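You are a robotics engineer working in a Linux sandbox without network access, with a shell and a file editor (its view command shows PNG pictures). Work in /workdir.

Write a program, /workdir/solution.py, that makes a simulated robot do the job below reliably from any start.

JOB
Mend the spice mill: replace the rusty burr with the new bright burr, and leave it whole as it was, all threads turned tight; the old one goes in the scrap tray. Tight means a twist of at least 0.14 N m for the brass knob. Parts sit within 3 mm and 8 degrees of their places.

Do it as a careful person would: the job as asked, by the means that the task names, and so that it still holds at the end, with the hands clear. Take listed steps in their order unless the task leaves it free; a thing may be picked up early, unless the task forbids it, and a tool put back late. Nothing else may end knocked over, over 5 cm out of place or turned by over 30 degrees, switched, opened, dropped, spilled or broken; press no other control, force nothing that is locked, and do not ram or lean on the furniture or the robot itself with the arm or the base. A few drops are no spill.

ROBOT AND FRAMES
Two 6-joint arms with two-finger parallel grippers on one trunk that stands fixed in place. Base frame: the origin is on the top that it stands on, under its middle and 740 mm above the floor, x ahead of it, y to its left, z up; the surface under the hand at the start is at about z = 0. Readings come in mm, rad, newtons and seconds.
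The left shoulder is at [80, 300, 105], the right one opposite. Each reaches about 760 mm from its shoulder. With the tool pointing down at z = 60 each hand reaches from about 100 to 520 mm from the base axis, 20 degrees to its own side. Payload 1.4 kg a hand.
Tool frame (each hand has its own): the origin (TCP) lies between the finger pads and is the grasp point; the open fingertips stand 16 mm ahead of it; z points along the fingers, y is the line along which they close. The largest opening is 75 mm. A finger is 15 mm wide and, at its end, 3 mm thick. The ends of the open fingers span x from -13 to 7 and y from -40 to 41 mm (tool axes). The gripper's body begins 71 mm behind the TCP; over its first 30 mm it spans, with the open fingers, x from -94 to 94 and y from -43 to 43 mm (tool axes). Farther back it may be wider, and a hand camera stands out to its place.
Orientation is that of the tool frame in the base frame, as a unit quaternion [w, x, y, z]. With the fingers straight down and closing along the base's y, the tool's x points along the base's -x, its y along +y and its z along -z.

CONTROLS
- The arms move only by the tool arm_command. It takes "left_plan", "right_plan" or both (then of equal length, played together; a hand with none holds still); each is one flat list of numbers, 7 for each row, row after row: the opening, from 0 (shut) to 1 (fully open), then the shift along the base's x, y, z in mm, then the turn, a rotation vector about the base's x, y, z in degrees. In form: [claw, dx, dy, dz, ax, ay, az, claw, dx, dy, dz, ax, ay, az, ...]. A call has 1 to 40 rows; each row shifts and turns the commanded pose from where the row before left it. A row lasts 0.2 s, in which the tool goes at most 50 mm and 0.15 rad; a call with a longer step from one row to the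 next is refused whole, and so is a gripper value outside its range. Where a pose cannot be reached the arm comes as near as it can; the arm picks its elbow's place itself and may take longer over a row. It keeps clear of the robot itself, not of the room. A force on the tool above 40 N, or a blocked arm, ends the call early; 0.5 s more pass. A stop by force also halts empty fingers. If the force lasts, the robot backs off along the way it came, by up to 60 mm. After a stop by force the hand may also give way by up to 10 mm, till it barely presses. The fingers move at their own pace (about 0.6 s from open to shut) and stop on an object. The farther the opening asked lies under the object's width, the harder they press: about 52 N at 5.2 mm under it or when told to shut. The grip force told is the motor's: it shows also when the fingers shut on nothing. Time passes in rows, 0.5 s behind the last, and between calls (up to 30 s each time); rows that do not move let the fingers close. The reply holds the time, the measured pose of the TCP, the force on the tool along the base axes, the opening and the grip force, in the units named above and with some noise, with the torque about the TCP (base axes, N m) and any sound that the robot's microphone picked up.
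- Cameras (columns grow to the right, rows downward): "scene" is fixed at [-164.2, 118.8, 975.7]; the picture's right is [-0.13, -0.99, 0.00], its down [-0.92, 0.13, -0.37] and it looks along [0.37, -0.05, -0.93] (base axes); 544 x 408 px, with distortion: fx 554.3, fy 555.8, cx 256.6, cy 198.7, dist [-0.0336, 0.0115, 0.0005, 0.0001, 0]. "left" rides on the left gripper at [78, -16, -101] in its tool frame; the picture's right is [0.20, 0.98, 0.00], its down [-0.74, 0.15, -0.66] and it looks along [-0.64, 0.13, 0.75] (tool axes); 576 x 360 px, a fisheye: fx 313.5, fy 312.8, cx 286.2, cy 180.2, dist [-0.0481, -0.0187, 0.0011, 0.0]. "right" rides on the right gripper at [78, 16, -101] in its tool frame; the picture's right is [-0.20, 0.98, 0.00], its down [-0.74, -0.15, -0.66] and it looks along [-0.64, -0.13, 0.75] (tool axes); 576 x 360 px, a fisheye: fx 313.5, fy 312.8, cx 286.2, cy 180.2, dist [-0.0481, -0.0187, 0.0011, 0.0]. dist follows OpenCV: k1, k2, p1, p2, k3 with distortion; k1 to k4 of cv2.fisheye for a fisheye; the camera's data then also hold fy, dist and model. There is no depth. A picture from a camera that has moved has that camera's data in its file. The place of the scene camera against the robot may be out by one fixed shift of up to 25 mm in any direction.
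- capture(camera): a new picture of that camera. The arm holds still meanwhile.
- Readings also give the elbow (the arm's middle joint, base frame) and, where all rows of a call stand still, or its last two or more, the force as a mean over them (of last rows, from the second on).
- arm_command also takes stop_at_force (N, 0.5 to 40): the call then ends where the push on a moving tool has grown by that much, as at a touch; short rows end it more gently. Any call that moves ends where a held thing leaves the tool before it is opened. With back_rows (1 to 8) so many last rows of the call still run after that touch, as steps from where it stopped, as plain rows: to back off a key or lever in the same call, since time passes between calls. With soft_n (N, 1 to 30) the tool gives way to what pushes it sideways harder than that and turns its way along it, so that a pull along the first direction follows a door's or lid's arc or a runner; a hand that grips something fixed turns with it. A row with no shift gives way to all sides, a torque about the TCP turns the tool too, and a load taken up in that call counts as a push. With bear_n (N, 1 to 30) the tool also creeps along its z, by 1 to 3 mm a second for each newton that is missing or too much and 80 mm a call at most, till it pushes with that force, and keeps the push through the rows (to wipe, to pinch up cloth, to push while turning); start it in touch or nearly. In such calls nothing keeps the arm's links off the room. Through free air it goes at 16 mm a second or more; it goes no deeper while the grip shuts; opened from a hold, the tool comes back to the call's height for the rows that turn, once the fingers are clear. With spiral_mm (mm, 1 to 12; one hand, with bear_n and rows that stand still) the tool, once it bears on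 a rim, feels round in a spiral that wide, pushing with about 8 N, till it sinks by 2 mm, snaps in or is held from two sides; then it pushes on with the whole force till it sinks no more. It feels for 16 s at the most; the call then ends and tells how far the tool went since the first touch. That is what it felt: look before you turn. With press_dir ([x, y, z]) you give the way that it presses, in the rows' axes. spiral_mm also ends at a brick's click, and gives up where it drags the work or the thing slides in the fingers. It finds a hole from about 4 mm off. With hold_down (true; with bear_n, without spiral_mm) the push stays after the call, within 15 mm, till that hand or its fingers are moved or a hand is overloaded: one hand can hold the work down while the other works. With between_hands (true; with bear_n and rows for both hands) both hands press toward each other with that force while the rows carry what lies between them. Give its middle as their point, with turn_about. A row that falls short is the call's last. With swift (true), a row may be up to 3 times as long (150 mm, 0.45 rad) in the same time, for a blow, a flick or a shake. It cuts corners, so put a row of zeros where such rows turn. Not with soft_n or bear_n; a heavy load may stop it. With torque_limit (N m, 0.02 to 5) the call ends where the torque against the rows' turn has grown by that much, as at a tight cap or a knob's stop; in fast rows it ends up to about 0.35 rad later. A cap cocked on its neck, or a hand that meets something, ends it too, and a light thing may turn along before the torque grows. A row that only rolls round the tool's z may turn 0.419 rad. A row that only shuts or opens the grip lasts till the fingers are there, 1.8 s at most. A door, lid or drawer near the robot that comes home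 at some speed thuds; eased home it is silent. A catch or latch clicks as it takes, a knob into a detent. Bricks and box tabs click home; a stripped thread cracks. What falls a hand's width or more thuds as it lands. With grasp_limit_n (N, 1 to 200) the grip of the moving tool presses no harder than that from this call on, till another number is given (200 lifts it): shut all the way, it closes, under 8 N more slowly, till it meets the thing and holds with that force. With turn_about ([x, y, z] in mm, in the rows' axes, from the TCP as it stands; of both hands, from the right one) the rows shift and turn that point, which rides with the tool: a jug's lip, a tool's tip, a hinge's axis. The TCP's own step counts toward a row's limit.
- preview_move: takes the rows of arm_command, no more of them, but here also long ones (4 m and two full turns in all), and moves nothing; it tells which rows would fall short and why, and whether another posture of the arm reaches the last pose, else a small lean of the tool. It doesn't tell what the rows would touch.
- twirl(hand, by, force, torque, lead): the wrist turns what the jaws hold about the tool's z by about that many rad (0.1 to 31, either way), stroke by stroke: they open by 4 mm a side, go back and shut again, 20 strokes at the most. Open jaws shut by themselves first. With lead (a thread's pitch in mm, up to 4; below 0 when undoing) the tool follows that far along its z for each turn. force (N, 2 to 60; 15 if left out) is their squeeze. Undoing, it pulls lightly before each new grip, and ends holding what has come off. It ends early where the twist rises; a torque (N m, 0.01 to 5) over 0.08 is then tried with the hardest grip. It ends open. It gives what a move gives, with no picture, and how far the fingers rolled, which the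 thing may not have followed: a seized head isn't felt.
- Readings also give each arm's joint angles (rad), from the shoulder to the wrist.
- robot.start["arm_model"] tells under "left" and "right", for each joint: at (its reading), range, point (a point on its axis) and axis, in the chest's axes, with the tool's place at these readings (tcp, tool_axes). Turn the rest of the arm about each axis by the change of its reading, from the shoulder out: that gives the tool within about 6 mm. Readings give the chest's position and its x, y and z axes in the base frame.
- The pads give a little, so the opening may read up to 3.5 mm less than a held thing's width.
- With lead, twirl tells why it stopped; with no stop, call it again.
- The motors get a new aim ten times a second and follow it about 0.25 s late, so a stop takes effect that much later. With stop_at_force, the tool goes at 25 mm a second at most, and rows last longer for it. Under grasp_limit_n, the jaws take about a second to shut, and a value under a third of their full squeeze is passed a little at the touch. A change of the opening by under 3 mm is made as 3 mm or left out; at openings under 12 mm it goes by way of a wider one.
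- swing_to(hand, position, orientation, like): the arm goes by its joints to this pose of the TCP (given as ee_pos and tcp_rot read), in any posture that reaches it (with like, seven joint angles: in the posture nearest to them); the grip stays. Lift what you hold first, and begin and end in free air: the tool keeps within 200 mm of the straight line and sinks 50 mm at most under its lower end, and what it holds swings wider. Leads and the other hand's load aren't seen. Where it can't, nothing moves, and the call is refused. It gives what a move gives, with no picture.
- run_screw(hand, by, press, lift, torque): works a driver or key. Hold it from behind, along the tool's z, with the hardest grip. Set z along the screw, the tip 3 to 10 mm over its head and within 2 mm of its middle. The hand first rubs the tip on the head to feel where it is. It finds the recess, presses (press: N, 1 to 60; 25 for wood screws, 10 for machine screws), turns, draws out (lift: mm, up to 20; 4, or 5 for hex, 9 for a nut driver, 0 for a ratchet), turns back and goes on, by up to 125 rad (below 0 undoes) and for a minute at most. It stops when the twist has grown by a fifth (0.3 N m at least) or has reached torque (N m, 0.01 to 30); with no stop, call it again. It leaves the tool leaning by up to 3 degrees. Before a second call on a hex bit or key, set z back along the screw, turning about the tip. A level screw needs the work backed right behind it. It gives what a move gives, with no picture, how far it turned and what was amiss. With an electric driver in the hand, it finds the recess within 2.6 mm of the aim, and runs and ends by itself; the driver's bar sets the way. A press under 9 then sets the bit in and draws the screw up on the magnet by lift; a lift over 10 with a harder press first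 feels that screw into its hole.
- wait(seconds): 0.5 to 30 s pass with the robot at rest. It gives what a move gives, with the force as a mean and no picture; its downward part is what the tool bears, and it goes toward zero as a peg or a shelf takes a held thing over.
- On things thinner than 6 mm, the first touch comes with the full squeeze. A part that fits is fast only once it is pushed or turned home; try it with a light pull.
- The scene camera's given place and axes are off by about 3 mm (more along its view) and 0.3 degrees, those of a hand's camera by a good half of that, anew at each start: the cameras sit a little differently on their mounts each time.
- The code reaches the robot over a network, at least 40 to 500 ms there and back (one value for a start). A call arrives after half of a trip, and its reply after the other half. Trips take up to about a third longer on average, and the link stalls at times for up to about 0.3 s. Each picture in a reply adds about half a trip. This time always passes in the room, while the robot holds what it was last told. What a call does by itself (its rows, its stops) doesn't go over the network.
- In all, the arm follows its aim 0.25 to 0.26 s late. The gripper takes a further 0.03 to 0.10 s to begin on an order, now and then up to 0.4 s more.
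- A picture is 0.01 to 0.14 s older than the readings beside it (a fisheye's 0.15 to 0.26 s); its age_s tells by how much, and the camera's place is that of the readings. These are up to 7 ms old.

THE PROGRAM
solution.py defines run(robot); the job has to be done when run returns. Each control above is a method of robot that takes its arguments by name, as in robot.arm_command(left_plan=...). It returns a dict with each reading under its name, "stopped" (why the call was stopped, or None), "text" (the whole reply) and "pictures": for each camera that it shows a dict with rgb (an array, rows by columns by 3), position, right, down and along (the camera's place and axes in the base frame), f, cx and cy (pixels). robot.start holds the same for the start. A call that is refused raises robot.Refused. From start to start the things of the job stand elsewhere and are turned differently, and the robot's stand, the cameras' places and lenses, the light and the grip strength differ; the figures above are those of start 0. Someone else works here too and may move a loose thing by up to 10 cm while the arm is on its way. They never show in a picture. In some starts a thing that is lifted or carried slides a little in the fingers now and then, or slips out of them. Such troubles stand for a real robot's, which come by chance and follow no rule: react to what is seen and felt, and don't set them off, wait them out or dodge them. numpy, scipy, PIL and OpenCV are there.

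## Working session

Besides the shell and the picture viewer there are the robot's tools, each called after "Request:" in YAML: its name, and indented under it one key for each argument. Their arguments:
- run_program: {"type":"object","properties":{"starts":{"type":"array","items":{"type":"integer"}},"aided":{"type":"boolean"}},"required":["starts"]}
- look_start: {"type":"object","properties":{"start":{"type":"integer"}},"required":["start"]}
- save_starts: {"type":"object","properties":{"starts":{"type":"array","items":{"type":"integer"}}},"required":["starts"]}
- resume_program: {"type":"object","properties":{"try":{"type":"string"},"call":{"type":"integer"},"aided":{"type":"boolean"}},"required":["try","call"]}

Start 0 reads:
time_s: 0.0
left_ee_pos: [306.4, 293.6, 120.6]
left_tcp_rot: [0.0, -0.004, 1.0, -0.008]
left_ft_force: [0.6, 0.0, -0.1]
left_wrist_torque: [-0.03, 0.0, 0.02]
left_finger_gap: 75.0
left_grip_force: 0.0
left_joint angles: [0.01, 0.068, 0.0, 1.772, 1.3, 1.555, 0.019]
left_elbow: [98.0, 299.9, 367.9]
right_ee_pos: [396.6, -292.9, 125.6]
right_tcp_rot: [-0.013, 0.004, 1.0, 0.008]
right_ft_force: [0.1, 0.0, 0.8]
right_wrist_torque: [0.0, -0.02, 0.0]
right_finger_gap: 75.0
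right_grip_force: 0.1
right_joint angles: [0.01, 0.454, 0.0, 1.269, 1.445, 1.553, 0.017]
right_elbow: [195.9, -299.1, 342.1]
chest position: [-0.1, -0.0, 105.0]
chest axes: [[1.0, 0.0, 0.0], [0.0, 1.0, 0.0], [0.0, 0.0, 1.0]]
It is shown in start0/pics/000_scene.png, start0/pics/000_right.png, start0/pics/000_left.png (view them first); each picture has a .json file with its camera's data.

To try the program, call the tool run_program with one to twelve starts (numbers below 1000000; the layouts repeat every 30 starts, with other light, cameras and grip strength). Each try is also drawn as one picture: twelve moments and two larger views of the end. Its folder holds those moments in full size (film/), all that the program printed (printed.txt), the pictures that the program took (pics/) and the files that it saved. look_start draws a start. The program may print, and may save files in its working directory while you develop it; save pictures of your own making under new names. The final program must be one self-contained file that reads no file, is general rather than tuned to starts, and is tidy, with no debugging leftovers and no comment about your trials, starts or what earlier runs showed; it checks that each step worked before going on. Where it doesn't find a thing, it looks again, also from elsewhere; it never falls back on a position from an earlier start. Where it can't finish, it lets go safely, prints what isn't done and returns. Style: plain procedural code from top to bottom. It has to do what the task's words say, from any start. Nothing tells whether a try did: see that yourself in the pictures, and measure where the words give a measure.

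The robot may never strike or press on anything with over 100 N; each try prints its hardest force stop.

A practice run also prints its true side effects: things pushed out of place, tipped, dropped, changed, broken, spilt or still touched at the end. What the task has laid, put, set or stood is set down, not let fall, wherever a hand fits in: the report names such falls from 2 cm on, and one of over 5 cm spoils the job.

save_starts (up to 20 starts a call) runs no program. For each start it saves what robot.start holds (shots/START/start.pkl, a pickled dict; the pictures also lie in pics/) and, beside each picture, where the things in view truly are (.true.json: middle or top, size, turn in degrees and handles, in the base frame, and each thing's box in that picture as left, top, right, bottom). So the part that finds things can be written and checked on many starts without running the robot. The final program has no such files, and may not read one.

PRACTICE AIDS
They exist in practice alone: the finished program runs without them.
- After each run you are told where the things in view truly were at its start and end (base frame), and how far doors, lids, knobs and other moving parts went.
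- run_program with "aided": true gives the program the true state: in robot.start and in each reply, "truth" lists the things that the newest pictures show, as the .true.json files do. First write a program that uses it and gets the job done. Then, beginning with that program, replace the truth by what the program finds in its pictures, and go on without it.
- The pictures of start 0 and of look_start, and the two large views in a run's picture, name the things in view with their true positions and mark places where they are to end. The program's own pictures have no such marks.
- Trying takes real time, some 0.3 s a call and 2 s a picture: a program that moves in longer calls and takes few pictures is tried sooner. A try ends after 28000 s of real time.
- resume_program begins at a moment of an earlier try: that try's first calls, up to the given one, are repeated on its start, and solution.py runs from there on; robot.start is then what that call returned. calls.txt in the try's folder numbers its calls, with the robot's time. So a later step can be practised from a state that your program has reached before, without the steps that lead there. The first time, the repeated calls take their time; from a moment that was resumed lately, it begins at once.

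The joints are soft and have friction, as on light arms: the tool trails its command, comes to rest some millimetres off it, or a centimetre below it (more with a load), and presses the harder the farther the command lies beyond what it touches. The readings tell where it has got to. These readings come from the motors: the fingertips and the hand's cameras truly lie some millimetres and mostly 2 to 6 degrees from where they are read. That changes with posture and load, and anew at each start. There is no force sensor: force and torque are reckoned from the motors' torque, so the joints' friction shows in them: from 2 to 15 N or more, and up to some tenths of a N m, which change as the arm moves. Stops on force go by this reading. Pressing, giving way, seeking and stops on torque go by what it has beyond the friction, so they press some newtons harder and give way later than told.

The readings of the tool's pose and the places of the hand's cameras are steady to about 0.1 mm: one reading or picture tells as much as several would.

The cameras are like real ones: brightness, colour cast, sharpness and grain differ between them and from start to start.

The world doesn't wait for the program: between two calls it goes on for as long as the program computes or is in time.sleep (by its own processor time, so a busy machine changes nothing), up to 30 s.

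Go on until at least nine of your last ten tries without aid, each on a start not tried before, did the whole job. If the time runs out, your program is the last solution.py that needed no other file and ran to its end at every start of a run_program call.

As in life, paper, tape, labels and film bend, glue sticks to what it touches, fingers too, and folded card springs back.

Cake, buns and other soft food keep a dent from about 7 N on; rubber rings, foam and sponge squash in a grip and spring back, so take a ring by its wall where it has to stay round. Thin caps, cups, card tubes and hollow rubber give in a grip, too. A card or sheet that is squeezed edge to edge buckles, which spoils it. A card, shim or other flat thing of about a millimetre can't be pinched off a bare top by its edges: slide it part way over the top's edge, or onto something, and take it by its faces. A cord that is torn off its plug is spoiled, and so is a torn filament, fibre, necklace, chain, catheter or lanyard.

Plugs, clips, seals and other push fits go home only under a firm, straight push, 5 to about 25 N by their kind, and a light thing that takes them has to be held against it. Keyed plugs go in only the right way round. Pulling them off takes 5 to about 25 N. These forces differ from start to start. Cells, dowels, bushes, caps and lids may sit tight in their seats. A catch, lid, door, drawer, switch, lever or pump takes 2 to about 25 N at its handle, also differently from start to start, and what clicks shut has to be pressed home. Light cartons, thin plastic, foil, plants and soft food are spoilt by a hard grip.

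```bash
cd /workdir && ls -laR . | head -50 && cat start0/pics/*.json; nproc; free -g; python3 -c "import cv2, scipy, numpy; print(cv2.__version__, scipy.__version__, numpy.__version__)"
```

```text
.:
total 16
drwxr-xr-x  4 agent agent 4096 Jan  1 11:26 .
drwxr-xr-x 22 root  root  4096 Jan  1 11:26 ..
drwxr-xr-x  2 agent agent 4096 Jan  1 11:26 pics
drwxr-xr-x  3 agent agent 4096 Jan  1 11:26 start0

./pics:
total 8
drwxr-xr-x 2 agent agent 4096 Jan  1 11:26 .
drwxr-xr-x 4 agent agent 4096 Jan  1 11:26 ..

./start0:
total 12
drwxr-xr-x 3 agent agent 4096 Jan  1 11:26 .
drwxr-xr-x 4 agent agent 4096 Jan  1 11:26 ..
drwxr-xr-x 2 agent agent 4096 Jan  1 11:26 pics

./start0/pics:
total 944
drwxr-xr-x 2 agent agent   4096 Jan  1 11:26 .
drwxr-xr-x 3 agent agent   4096 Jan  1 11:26 ..
-rw-r--r-- 1 agent agent    266 Jan  1  1970 000_left.json
-rw-r--r-- 1 agent agent 271910 Jan  1  1970 000_left.png
-rw-r--r-- 1 agent agent    271 Jan  1  1970 000_right.json
-rw-r--r-- 1 agent agent 298315 Jan  1  1970 000_right.png
-rw-r--r-- 1 agent agent    275 Jan  1  1970 000_scene.json
-rw-r--r-- 1 agent agent 370048 Jan  1  1970 000_scene.png
{"position": [227.8, 278.3, 221.7], "right": [-0.211, 0.9773, -0.015], "down": [0.737, 0.1691, 0.6544], "along": [0.6421, 0.1271, -0.756], "f": 313.5, "cx": 286.2, "cy": 180.2, "fy": 312.8, "dist": [-0.0481, -0.0187, 0.0011, 0.0], "model": "fisheye", "age_s": 0.222}{"position": [322.6, -278.3, 228.4], "right": [0.2101, 0.9776, 0.0112], "down": [0.7545, -0.1694, 0.6341], "along": [0.6217, -0.1247, -0.7732], "f": 313.5, "cx": 286.2, "cy": 180.2, "fy": 312.8, "dist": [-0.0481, -0.0187, 0.0011, 0.0], "model": "fisheye", "age_s": 0.233}{"position": [-164.2, 118.8, 975.7], "right": [-0.1348, -0.9909, 0.0], "down": [-0.9211, 0.1253, -0.3685], "along":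 [0.3652, -0.0497, -0.9296], "f": 554.3, "cx": 256.6, "cy": 198.7, "fy": 555.8, "dist": [-0.0336, 0.0115, 0.0005, 0.0001, 0], "model": "radial", "age_s": 0.056}2
               total        used        free      shared  buff/cache   available
Mem:               3           0           3           0           0           3
Swap:              0           0           0
4.12.0 1.16.1 2.3.5
```

View /workdir/start0/pics/000_scene.png

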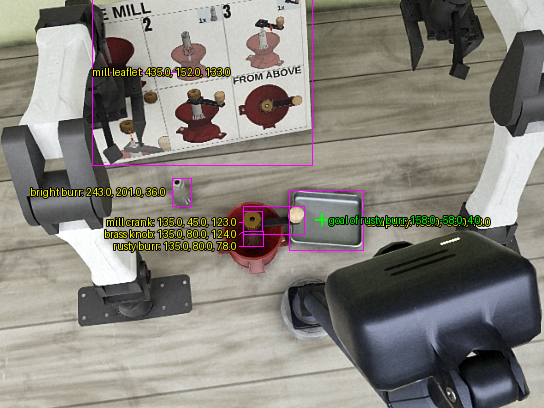

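View /workdir/start0/pics/000_right.png

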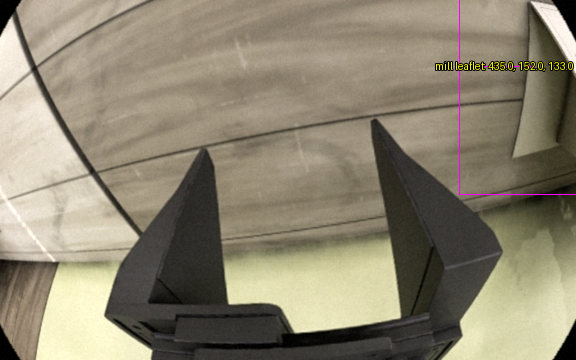

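View /workdir/start0/pics/000_left.png

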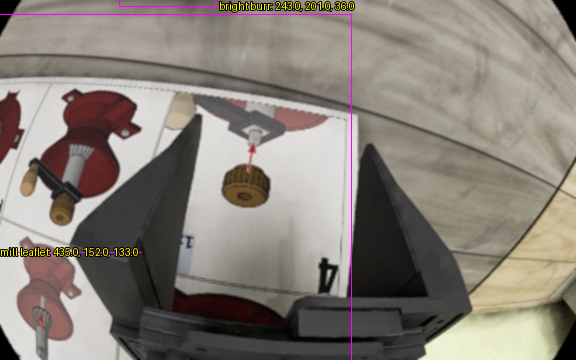

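Request:
save_starts:
  starts: [0,1,2,3,4,5,6,7,8,9,10,11,12,13,14,15,16,17,18,19]

```text
shots/0: start.pkl, pics/000_scene.true.json, pics/000_right.true.json, pics/000_left.true.json
shots/1: start.pkl, pics/000_scene.true.json, pics/000_right.true.json, pics/000_left.true.json
shots/2: start.pkl, pics/000_scene.true.json, pics/000_right.true.json, pics/000_left.true.json
shots/3: start.pkl, pics/000_scene.true.json, pics/000_right.true.json, pics/000_left.true.json
shots/4: start.pkl, pics/000_scene.true.json, pics/000_right.true.json, pics/000_left.true.json
shots/5: start.pkl, pics/000_scene.true.json, pics/000_right.true.json, pics/000_left.true.json
shots/6: start.pkl, pics/000_scene.true.json, pics/000_right.true.json, pics/000_left.true.json
shots/7: start.pkl, pics/000_scene.true.json, pics/000_right.true.json, pics/000_left.true.json
shots/8: start.pkl, pics/000_scene.true.json, pics/000_right.true.json, pics/000_left.true.json
shots/9: start.pkl, pics/000_scene.true.json, pics/000_right.true.json, pics/000_left.true.json
shots/10: start.pkl, pics/000_scene.true.json, pics/000_right.true.json, pics/000_left.true.json
shots/11: start.pkl, pics/000_scene.true.json, pics/000_right.true.json, pics/000_left.true.json
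shots/12: start.pkl, pics/000_scene.true.json, pics/000_right.true.json, pics/000_left.true.json
shots/13: start.pkl, pics/000_scene.true.json, pics/000_right.true.json, pics/000_left.true.json
shots/14: start.pkl, pics/000_scene.true.json, pics/000_right.true.json, pics/000_left.true.json
shots/15: start.pkl, pics/000_scene.true.json, pics/000_right.true.json, pics/000_left.true.json
shots/16: start.pkl, pics/000_scene.true.json, pics/000_right.true.json, pics/000_left.true.json
shots/17: start.pkl, pics/000_scene.true.json, pics/000_right.true.json, pics/000_left.true.json
start 18: the simulator could not run this start; take another
shots/19: start.pkl, pics/000_scene.true.json, pics/000_right.true.json, pics/000_left.true.json
```

Request:
look_start:
  start: 1

```text
time_s: 0.0
left_ee_pos: [397.4, 293.5, 113.0]
left_tcp_rot: [-0.006, -0.004, 1.0, -0.005]
left_ft_force: [0.2, 0.0, 0.1]
left_wrist_torque: [0.0, 0.0, 0.01]
left_finger_gap: 74.9
left_grip_force: 0.0
left_joint angles: [0.01, 0.438, 0.0, 1.337, 1.377, 1.559, 0.017]
left_elbow: [192.0, 298.0, 344.1]
right_ee_pos: [398.8, -292.9, 121.5]
right_tcp_rot: [-0.009, 0.004, 1.0, 0.007]
right_ft_force: [-0.3, 1.0, 0.3]
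right_wrist_torque: [0.01, 0.0, 0.01]
right_finger_gap: 74.9
right_grip_force: 0.1
right_joint angles: [0.01, 0.452, 0.0, 1.286, 1.421, 1.557, 0.019]
right_elbow: [195.0, -298.0, 342.9]
chest position: [0.2, -0.1, 105.0]
chest axes: [[1.0, 0.0, 0.0], [0.0, 1.0, 0.0], [0.0, 0.0, 1.0]]
pictures: runs/002_start1/pics/000_scene.png, runs/002_start1/pics/000_right.png, runs/002_start1/pics/000_left.png
```

```bash
cd /workdir && ls shots/0 shots/0/pics && cat shots/0/pics/000_scene.true.json && python3 -c "
import pickle
d=pickle.load(open('shots/0/start.pkl','rb'))
for k,v in d.items():
    if k=='pictures':
        for c,p in v.items(): print(c,{a:(b if a!='rgb' else b.shape) for a,b in p.items()})
    else: print(k,repr(v))
"
```

```text
shots/0:
pics
start.pkl

shots/0/pics:
000_left.json
000_left.png
000_left.true.json
000_right.json
000_right.png
000_right.true.json
000_scene.json
000_scene.png
000_scene.true.json
{"time_s": 0.0, "things": [{"name": "bright burr", "centre": [243.0, 201.0, 36.0], "size": [36.0, 36.0, 72.0], "yaw": -22.0, "tilt": 0, "foot_top_z": [0.0, 72.0], "box": [172, 178, 191, 206]}, {"name": "mill crank", "centre": [135.0, 45.0, 123.0], "size": [96.0, 28.0, 41.0], "yaw": -90.0, "tilt": 4, "foot_top_z": [99.0, 147.0], "box": [243, 206, 304, 234]}, {"name": "brass knob", "centre": [135.0, 80.0, 124.0], "size": [30.0, 30.0, 20.0], "yaw": -90.0, "tilt": 0, "foot_top_z": [114.0, 134.0], "box": [243, 211, 262, 231]}, {"name": "rusty burr", "centre": [135.0, 80.0, 78.0], "size": [36.0, 36.0, 72.0], "yaw": -90.0, "tilt": 0, "foot_top_z": [42.0, 114.0], "box": [243, 231, 263, 246]}, {"name": "scrap tray", "top": [158.0, -58.0, 4.0], "size": [120.0, 90.0], "yaw": 78.0}, {"name": "mill leaflet", "centre": [435.0, 152.0, 133.0], "size": [420.0, 193.0, 265.0],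 "yaw": -86.0, "tilt": 0, "foot_top_z": [0.0, 265.0], "box": [92, -20, 312, 165]}, {"name": "scrap tray", "centre": [158.0, -58.0, 13.0], "size": [130.0, 100.0, 25.0], "yaw": 78.0, "tilt": 0, "foot_top_z": [0.0, 25.0], "box": [289, 190, 363, 250]}]}stopped None
text 'time_s: 0.0\nleft_ee_pos: [306.4, 293.6, 120.6]\nleft_tcp_rot: [0.0, -0.004, 1.0, -0.008]\nleft_ft_force: [0.6, 0.0, -0.1]\nleft_wrist_torque: [-0.03, 0.0, 0.02]\nleft_finger_gap: 75.0\nleft_grip_force: 0.0\nleft_joint angles: [0.01, 0.068, 0.0, 1.772, 1.3, 1.555, 0.019]\nleft_elbow: [98.0, 299.9, 367.9]\nright_ee_pos: [396.6, -292.9, 125.6]\nright_tcp_rot: [-0.013, 0.004, 1.0, 0.008]\nright_ft_force: [0.1, 0.0, 0.8]\nright_wrist_torque: [0.0, -0.02, 0.0]\nright_finger_gap: 75.0\nright_grip_force: 0.1\nright_joint angles: [0.01, 0.454, 0.0, 1.269, 1.445, 1.553, 0.017]\nright_elbow: [195.9, -299.1, 342.1]\nchest position: [-0.1, -0.0, 105.0]\nchest axes: [[1.0, 0.0, 0.0], [0.0, 1.0, 0.0], [0.0, 0.0, 1.0]]'
time_s 0.0
left_ee_pos [306.4, 293.6, 120.6]
left_tcp_rot [0.0, -0.004, 1.0, -0.008]
left_ft_force [0.6, 0.0, -0.1]
left_wrist_torque [-0.03, 0.0, 0.02]
left_finger_gap 75.0
left_grip_force 0.0
left_joint angles [0.01, 0.068, 0.0, 1.772, 1.3, 1.555, 0.019]
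left_elbow [98.0, 299.9, 367.9]
right_ee_pos [396.6, -292.9, 125.6]
right_tcp_rot [-0.013, 0.004, 1.0, 0.008]
right_ft_force [0.1, 0.0, 0.8]
right_wrist_torque [0.0, -0.02, 0.0]
right_finger_gap 75.0
right_grip_force 0.1
right_joint angles [0.01, 0.454, 0.0, 1.269, 1.445, 1.553, 0.017]
right_elbow [195.9, -299.1, 342.1]
chest position [-0.1, -0.0, 105.0]
chest axes [[1.0, 0.0, 0.0], [0.0, 1.0, 0.0], [0.0, 0.0, 1.0]]
scene {'position': array([-164.2,  118.8,  975.7]), 'right': array([-0.1348, -0.9909,  0.    ]), 'down': array([-0.9211,  0.1253, -0.3685]), 'along': array([ 0.3652, -0.0497, -0.9296]), 'f': 554.3, 'cx': 256.6, 'cy': 198.7, 'fy': 555.8, 'dist': array([-0.0336,  0.0115,  0.0005,  0.0001,  0.    ]), 'model': 'radial', 'age_s': 0.056, 'rgb': (408, 544, 3)}
right {'position': array([ 322.6, -278.3,  228.4]), 'right': array([0.2101, 0.9776, 0.0112]), 'down': array([ 0.7545, -0.1694,  0.6341]), 'along': array([ 0.6217, -0.1247, -0.7732]), 'f': 313.5, 'cx': 286.2, 'cy': 180.2, 'fy': 312.8, 'dist': array([-0.0481, -0.0187,  0.0011,  0.    ]), 'model': 'fisheye', 'age_s': 0.233, 'rgb': (360, 576, 3)}
left {'position': array([227.8, 278.3, 221.7]), 'right': array([-0.211 ,  0.9773, -0.015 ]), 'down': array([0.737 , 0.1691, 0.6544]), 'along': array([ 0.6421,  0.1271, -0.756 ]), 'f': 313.5, 'cx': 286.2, 'cy': 180.2, 'fy': 312.8, 'dist': array([-0.0481, -0.0187,  0.0011,  0.    ]), 'model': 'fisheye', 'age_s': 0.222, 'rgb': (360, 576, 3)}
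arm_model {'left': {'at': [0.011, 0.06824, 0.0, 1.77221, 1.30027, 1.55509, 0.01937], 'range': [[-2.58309, 3.01942], [-1.53589, 2.05949], [0.0, 0.0], [0.03491, 3.05433], [-1.53589, 1.53589], [0.03491, 3.10669], [-2.05949, 2.05949]], 'point': [[60.0, 300.0, -40.9], [80.0, 299.8, 0.0], [80.0, 299.8, 0.0], [98.0, 299.6, 263.4], [350.1, 296.8, 256.0], [389.7, 296.4, 182.0], [350.2, 296.3, 146.7]], 'axis': [[0.0, 0.0, -1.0], [0.011, 0.9999, 0.0], [0.0, 0.0, 0.0], [0.011, 0.9999, 0.0], [0.011, 0.9999, 0.0], [0.9999, -0.011, 0.0009], [-0.0007, 0.0156, 0.9999]], 'slides': [False, False, False, False, False, False, False], 'tcp': [306.3, 293.8, 15.7], 'tool_axes': [[-1.0, -0.0085, -0.0006], [-0.0085, 0.9998, -0.0156], [0.0007, -0.0156, -0.9999]]}, 'right': {'at': [0.01047, 0.45309, 0.0, 1.26955, 1.44513, 1.55387, 0.01745], 'range': [[-2.58309, 3.01942], [-1.53589, 2.05949], [0.0, 0.0], [0.03491, 3.05433], [-1.53589, 1.53589], [0.03491, 3.10669], [-2.05949, 2.05949]], 'point': [[60.0, -300.0, -40.9], [80.0, -299.8, 0.0], [80.0, -299.8, 0.0], [195.5, -298.5, 237.4], [446.8, -295.9, 259.7], [484.3, -295.5, 184.7], [443.9, -295.3, 150.4]], 'axis': [[0.0, 0.0, 1.0], [-0.0106, 0.9999, 0.0], [0.0, 0.0, 0.0], [-0.0106, 0.9999, 0.0], [-0.0106, 0.9999, 0.0], [-0.9996, -0.0106, 0.0261], [-0.0263, 0.0167, -0.9995]], 'slides': [False, False, False, False, False, False, False], 'tcp': [396.5, -292.9, 20.6], 'tool_axes': [[-0.9996, 0.007, 0.0264], [0.0074, 0.9998, 0.0165], [-0.0263, 0.0167, -0.9995]]}}
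```

Request:
save_starts:
  starts: [20,21,22,23,24,25,26,27,28,29,48,30,31,32,33,34,35,36,37,38]

```text
shots/20: start.pkl, pics/000_scene.true.json, pics/000_right.true.json, pics/000_left.true.json
shots/21: start.pkl, pics/000_scene.true.json, pics/000_right.true.json, pics/000_left.true.json
shots/22: start.pkl, pics/000_scene.true.json, pics/000_right.true.json, pics/000_left.true.json
shots/23: start.pkl, pics/000_scene.true.json, pics/000_right.true.json, pics/000_left.true.json
shots/24: start.pkl, pics/000_scene.true.json, pics/000_right.true.json, pics/000_left.true.json
shots/25: start.pkl, pics/000_scene.true.json, pics/000_right.true.json, pics/000_left.true.json
shots/26: start.pkl, pics/000_scene.true.json, pics/000_right.true.json, pics/000_left.true.json
shots/27: start.pkl, pics/000_scene.true.json, pics/000_right.true.json, pics/000_left.true.json
shots/28: start.pkl, pics/000_scene.true.json, pics/000_right.true.json, pics/000_left.true.json
shots/29: start.pkl, pics/000_scene.true.json, pics/000_right.true.json, pics/000_left.true.json
shots/48: start.pkl, pics/000_scene.true.json, pics/000_right.true.json, pics/000_left.true.json
shots/30: start.pkl, pics/000_scene.true.json, pics/000_right.true.json, pics/000_left.true.json
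shots/31: start.pkl, pics/000_scene.true.json, pics/000_right.true.json, pics/000_left.true.json
shots/32: start.pkl, pics/000_scene.true.json, pics/000_right.true.json, pics/000_left.true.json
shots/33: start.pkl, pics/000_scene.true.json, pics/000_right.true.json, pics/000_left.true.json
shots/34: start.pkl, pics/000_scene.true.json, pics/000_right.true.json, pics/000_left.true.json
shots/35: start.pkl, pics/000_scene.true.json, pics/000_right.true.json, pics/000_left.true.json
shots/36: start.pkl, pics/000_scene.true.json, pics/000_right.true.json, pics/000_left.true.json
shots/37: start.pkl, pics/000_scene.true.json, pics/000_right.true.json, pics/000_left.true.json
shots/38: start.pkl, pics/000_scene.true.json, pics/000_right.true.json, pics/000_left.true.json
```

```bash
cd /workdir && mkdir -p tmp && cat > tmp/ov.py <<'E'
import pickle, json, os, numpy as np, cv2
ss=sorted(int(s) for s in os.listdir('shots'))
ims=[]
for s in ss:
    d=pickle.load(open(f'shots/{s}/start.pkl','rb'))
    t=json.load(open(f'shots/{s}/pics/000_scene.true.json'))['things']
    o={}
    for x in t:
        if 'centre' in x: o[x['name']]=(x['centre'],x['yaw'],x['size'])
    print(s,' | '.join(f"{k.split()[0][:2]+k.split()[1][:3]} {[int(a) for a in v[0]]} {int(v[1])}" for k,v in o.items()), np.round(d['pictures']['scene']['position']).tolist())
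    im=d['pictures']['scene']['rgb'][:,:,::-1].copy()
    cv2.putText(im,str(s),(5,25),0,0.9,(0,255,255),2)
    ims.append(im)
for k in range(0,len(ims),9):
    b=ims[k:k+9]
    while len(b)<9: b.append(np.zeros_like(ims[0]))
    cv2.imwrite(f'tmp/ov{k//9}.png',np.vstack([np.hstack(b[i*3:i*3+3]) for i in range(3)]))
E
python3 tmp/ov.py
```

```text
0 brbur [243, 201, 36] -22 | micra [135, 45, 123] -90 | brkno [135, 80, 124] -90 | rubur [135, 80, 78] -90 | milea [435, 152, 133] -86 | sctra [158, -58, 13] 78 [-164.0, 119.0, 976.0]
1 brbur [262, 189, 36] 48 | micra [235, -105, 123] -90 | brkno [235, -70, 124] -90 | rubur [235, -70, 78] -90 | sctra [324, -160, 13] -90 | milea [530, -54, 133] -86 [16.0, 107.0, 973.0]
2 brbur [112, 4, 36] 27 | micra [235, -5, 123] -90 | brkno [235, 30, 124] -90 | rubur [235, 30, 78] -90 | milea [571, 170, 133] -97 | sctra [255, -110, 13] -92 [-319.0, 1247.0, 1200.0]
3 brbur [152, 142, 36] -168 | micra [235, -5, 123] -90 | brkno [235, 30, 124] -90 | rubur [235, 30, 78] -90 | milea [492, -45, 133] -87 | sctra [187, -103, 13] 136 [-319.0, -858.0, 862.0]
4 brbur [207, 135, 36] -97 | micra [235, -5, 123] -90 | brkno [235, 30, 124] -90 | rubur [235, 30, 78] -90 | milea [562, 23, 133] -78 | sctra [185, -91, 13] -140 [48.0, -154.0, 965.0]
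5 brbur [77, 105, 36] -23 | micra [235, 95, 123] -90 | brkno [235, 130, 124] -90 | rubur [235, 130, 78] -90 | milea [603, 150, 133] -95 | sctra [267, 6, 13] 174 [-288.0, -438.0, 870.0]
6 brbur [215, 315, 36] -7 | micra [235, 95, 123] -90 | brkno [235, 130, 124] -90 | rubur [235, 130, 78] -90 | milea [505, 256, 133] -91 | sctra [240, -70, 13] -90 [-219.0, -424.0, 826.0]
7 brbur [161, 112, 36] 42 | micra [185, -55, 123] -90 | brkno [185, -20, 124] -90 | rubur [185, -20, 78] -90 | sctra [177, -144, 13] -177 | milea [471, 41, 133] -84 [-516.0, 932.0, 424.0]
8 brbur [34, 164, 36] -96 | micra [185, 45, 123] -90 | brkno [185, 80, 124] -90 | rubur [185, 80, 78] -90 | milea [532, 197, 133] -85 | sctra [190, -120, 13] -90 [-11.0, 74.0, 1102.0]
9 brbur [160, 204, 36] 173 | micra [185, -5, 123] -90 | brkno [185, 30, 124] -90 | rubur [185, 30, 78] -90 | milea [544, 111, 133] -84 | sctra [180, -110, 13] -27 [-6.0, 22.0, 1007.0]
10 brbur [245, 328, 36] -45 | micra [185, 95, 123] -90 | brkno [185, 130, 124] -90 | rubur [185, 130, 78] -90 | milea [515, 3, 133] -104 | sctra [190, -70, 13] -90 [-62.0, -42.0, 1004.0]
11 brbur [110, -12, 36] 100 | micra [235, -5, 123] -90 | brkno [235, 30, 124] -90 | rubur [235, 30, 78] -90 | sctra [240, -170, 13] -90 | milea [524, -91, 133] -95 [26.0, 100.0, 1024.0]
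12 brbur [243, 82, 36] 139 | micra [235, -105, 123] -90 | brkno [235, -70, 124] -90 | rubur [235, -70, 78] -90 | sctra [261, -201, 13] 100 | milea [603, -12, 133] -89 [-39.0, 387.0, 831.0]
13 brbur [289, 57, 36] 107 | micra [185, 45, 123] -90 | brkno [185, 80, 124] -90 | rubur [185, 80, 78] -90 | milea [487, 117, 133] -78 | sctra [190, -120, 13] -90 [-10.0, -562.0, 760.0]
14 brbur [95, 16, 36] 51 | micra [235, -5, 123] -90 | brkno [235, 30, 124] -90 | rubur [235, 30, 78] -90 | milea [548, 135, 133] -105 | sctra [255, -111, 13] -140 [-475.0, -604.0, 1089.0]
15 brbur [254, -13, 36] -12 | micra [185, 45, 123] -90 | brkno [185, 80, 124] -90 | rubur [185, 80, 78] -90 | sctra [190, -120, 13] -90 | milea [511, 17, 133] -96 [-213.0, -318.0, 845.0]
16 brbur [337, 192, 36] -127 | micra [235, -5, 123] -90 | brkno [235, 30, 124] -90 | rubur [235, 30, 78] -90 | sctra [279, -93, 13] 117 | milea [518, -6, 133] -94 [-8.0, 96.0, 973.0]
17 brbur [228, 140, 36] -116 | micra [235, -55, 123] -90 | brkno [235, -20, 124] -90 | rubur [235, -20, 78] -90 | sctra [198, -157, 13] 95 | milea [528, 83, 133] -73 [-135.0, 89.0, 1291.0]
19 brbur [79, 120, 36] -71 | micra [235, 45, 123] -90 | brkno [235, 80, 124] -90 | rubur [235, 80, 78] -90 | milea [518, 58, 133] -107 | sctra [240, -120, 13] -90 [-51.0, 233.0, 1010.0]
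20 brbur [312, 240, 36] 52 | micra [185, -55, 123] -90 | brkno [185, -20, 124] -90 | rubur [185, -20, 78] -90 | milea [496, -75, 133] -84 | sctra [196, -136, 13] 9 [-3.0, -51.0, 1005.0]
21 brbur [121, 53, 36] 96 | micra [235, -5, 123] -90 | brkno [235, 30, 124] -90 | rubur [235, 30, 78] -90 | sctra [240, -170, 13] -90 | milea [533, -11, 133] -75 [27.0, -45.0, 1016.0]
22 brbur [247, 168, 36] -33 | micra [235, -5, 123] -90 | brkno [235, 30, 124] -90 | rubur [235, 30, 78] -90 | sctra [240, -170, 13] -90 | milea [607, 75, 133] -87 [104.0, -164.0, 989.0]
23 brbur [116, 83, 36] 159 | micra [235, -5, 123] -90 | brkno [235, 30, 124] -90 | rubur [235, 30, 78] -90 | milea [500, 129, 133] -101 | sctra [271, -108, 13] 115 [-224.0, -533.0, 790.0]
24 brbur [340, 133, 36] 100 | micra [235, -5, 123] -90 | brkno [235, 30, 124] -90 | rubur [235, 30, 78] -90 | milea [543, 163, 133] -82 | sctra [285, -91, 13] -58 [-207.0, -778.0, 981.0]
25 brbur [160, 93, 36] -67 | micra [235, 45, 123] -90 | brkno [235, 80, 124] -90 | rubur [235, 80, 78] -90 | milea [539, -40, 133] -81 | sctra [167, -41, 13] 120 [-2.0, 171.0, 982.0]
26 brbur [333, 8, 36] -116 | micra [235, -5, 123] -90 | brkno [235, 30, 124] -90 | rubur [235, 30, 78] -90 | sctra [240, -170, 13] -90 | milea [577, 24, 133] -104 [14.0, 180.0, 954.0]
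27 brbur [205, 184, 36] -99 | micra [235, 45, 123] -90 | brkno [235, 80, 124] -90 | rubur [235, 80, 78] -90 | milea [574, 27, 133] -78 | sctra [207, -37, 13] -24 [-41.0, 392.0, 831.0]
28 brbur [222, 210, 36] -130 | micra [185, 45, 123] -90 | brkno [185, 80, 124] -90 | rubur [185, 80, 78] -90 | milea [522, 184, 133] -89 | sctra [190, -120, 13] -90 [-44.0, -247.0, 1002.0]
29 brbur [44, 130, 36] 74 | micra [235, -5, 123] -90 | brkno [235, 30, 124] -90 | rubur [235, 30, 78] -90 | milea [564, 155, 133] -75 | sctra [240, -170, 13] -90 [18.0, 41.0, 1057.0]
30 brbur [243, 201, 36] -22 | micra [135, 45, 123] -90 | brkno [135, 80, 124] -90 | rubur [135, 80, 78] -90 | milea [436, 152, 133] -87 | sctra [158, -58, 13] 78 [-132.0, -196.0, 972.0]
31 brbur [262, 189, 36] 48 | micra [235, -105, 123] -90 | brkno [235, -70, 124] -90 | rubur [235, -70, 78] -90 | sctra [324, -160, 13] -90 | milea [530, -54, 133] -86 [107.0, -763.0, 383.0]
32 brbur [112, 4, 36] 27 | micra [235, -5, 123] -90 | brkno [235, 30, 124] -90 | rubur [235, 30, 78] -90 | milea [571, 170, 133] -97 | sctra [255, -110, 13] -92 [-450.0, -840.0, 877.0]
33 brbur [152, 142, 36] -168 | micra [235, -5, 123] -90 | brkno [235, 30, 124] -90 | rubur [235, 30, 78] -90 | milea [492, -45, 133] -87 | sctra [187, -103, 13] 136 [-116.0, -14.0, 993.0]
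34 brbur [207, 135, 36] -97 | micra [235, -5, 123] -90 | brkno [235, 30, 124] -90 | rubur [235, 30, 78] -90 | milea [562, 23, 133] -78 | sctra [185, -91, 13] -140 [74.0, -33.0, 986.0]
35 brbur [77, 105, 36] -23 | micra [235, 95, 123] -90 | brkno [235, 130, 124] -90 | rubur [235, 130, 78] -90 | milea [603, 150, 133] -95 | sctra [267, 6, 13] 174 [-848.0, -1497.0, 1392.0]
36 brbur [215, 315, 36] -7 | micra [235, 95, 123] -90 | brkno [235, 130, 124] -90 | rubur [235, 130, 78] -90 | milea [505, 256, 133] -91 | sctra [240, -70, 13] -90 [-11.0, 353.0, 1015.0]
37 brbur [161, 112, 36] 42 | micra [185, -55, 123] -90 | brkno [185, -20, 124] -90 | rubur [185, -20, 78] -90 | sctra [177, -144, 13] -177 | milea [471, 41, 133] -84 [-242.0, -562.0, 1160.0]
38 brbur [34, 164, 36] -96 | micra [185, 45, 123] -90 | brkno [185, 80, 124] -90 | rubur [185, 80, 78] -90 | milea [532, 197, 133] -85 | sctra [190, -120, 13] -90 [-23.0, -74.0, 1097.0]
48 brbur [297, 73, 36] 78 | micra [185, 45, 123] -90 | brkno [185, 80, 124] -90 | rubur [185, 80, 78] -90 | milea [489, -39, 133] -86 | sctra [190, -120, 13] -90 [4.0, -243.0, 978.0]
```

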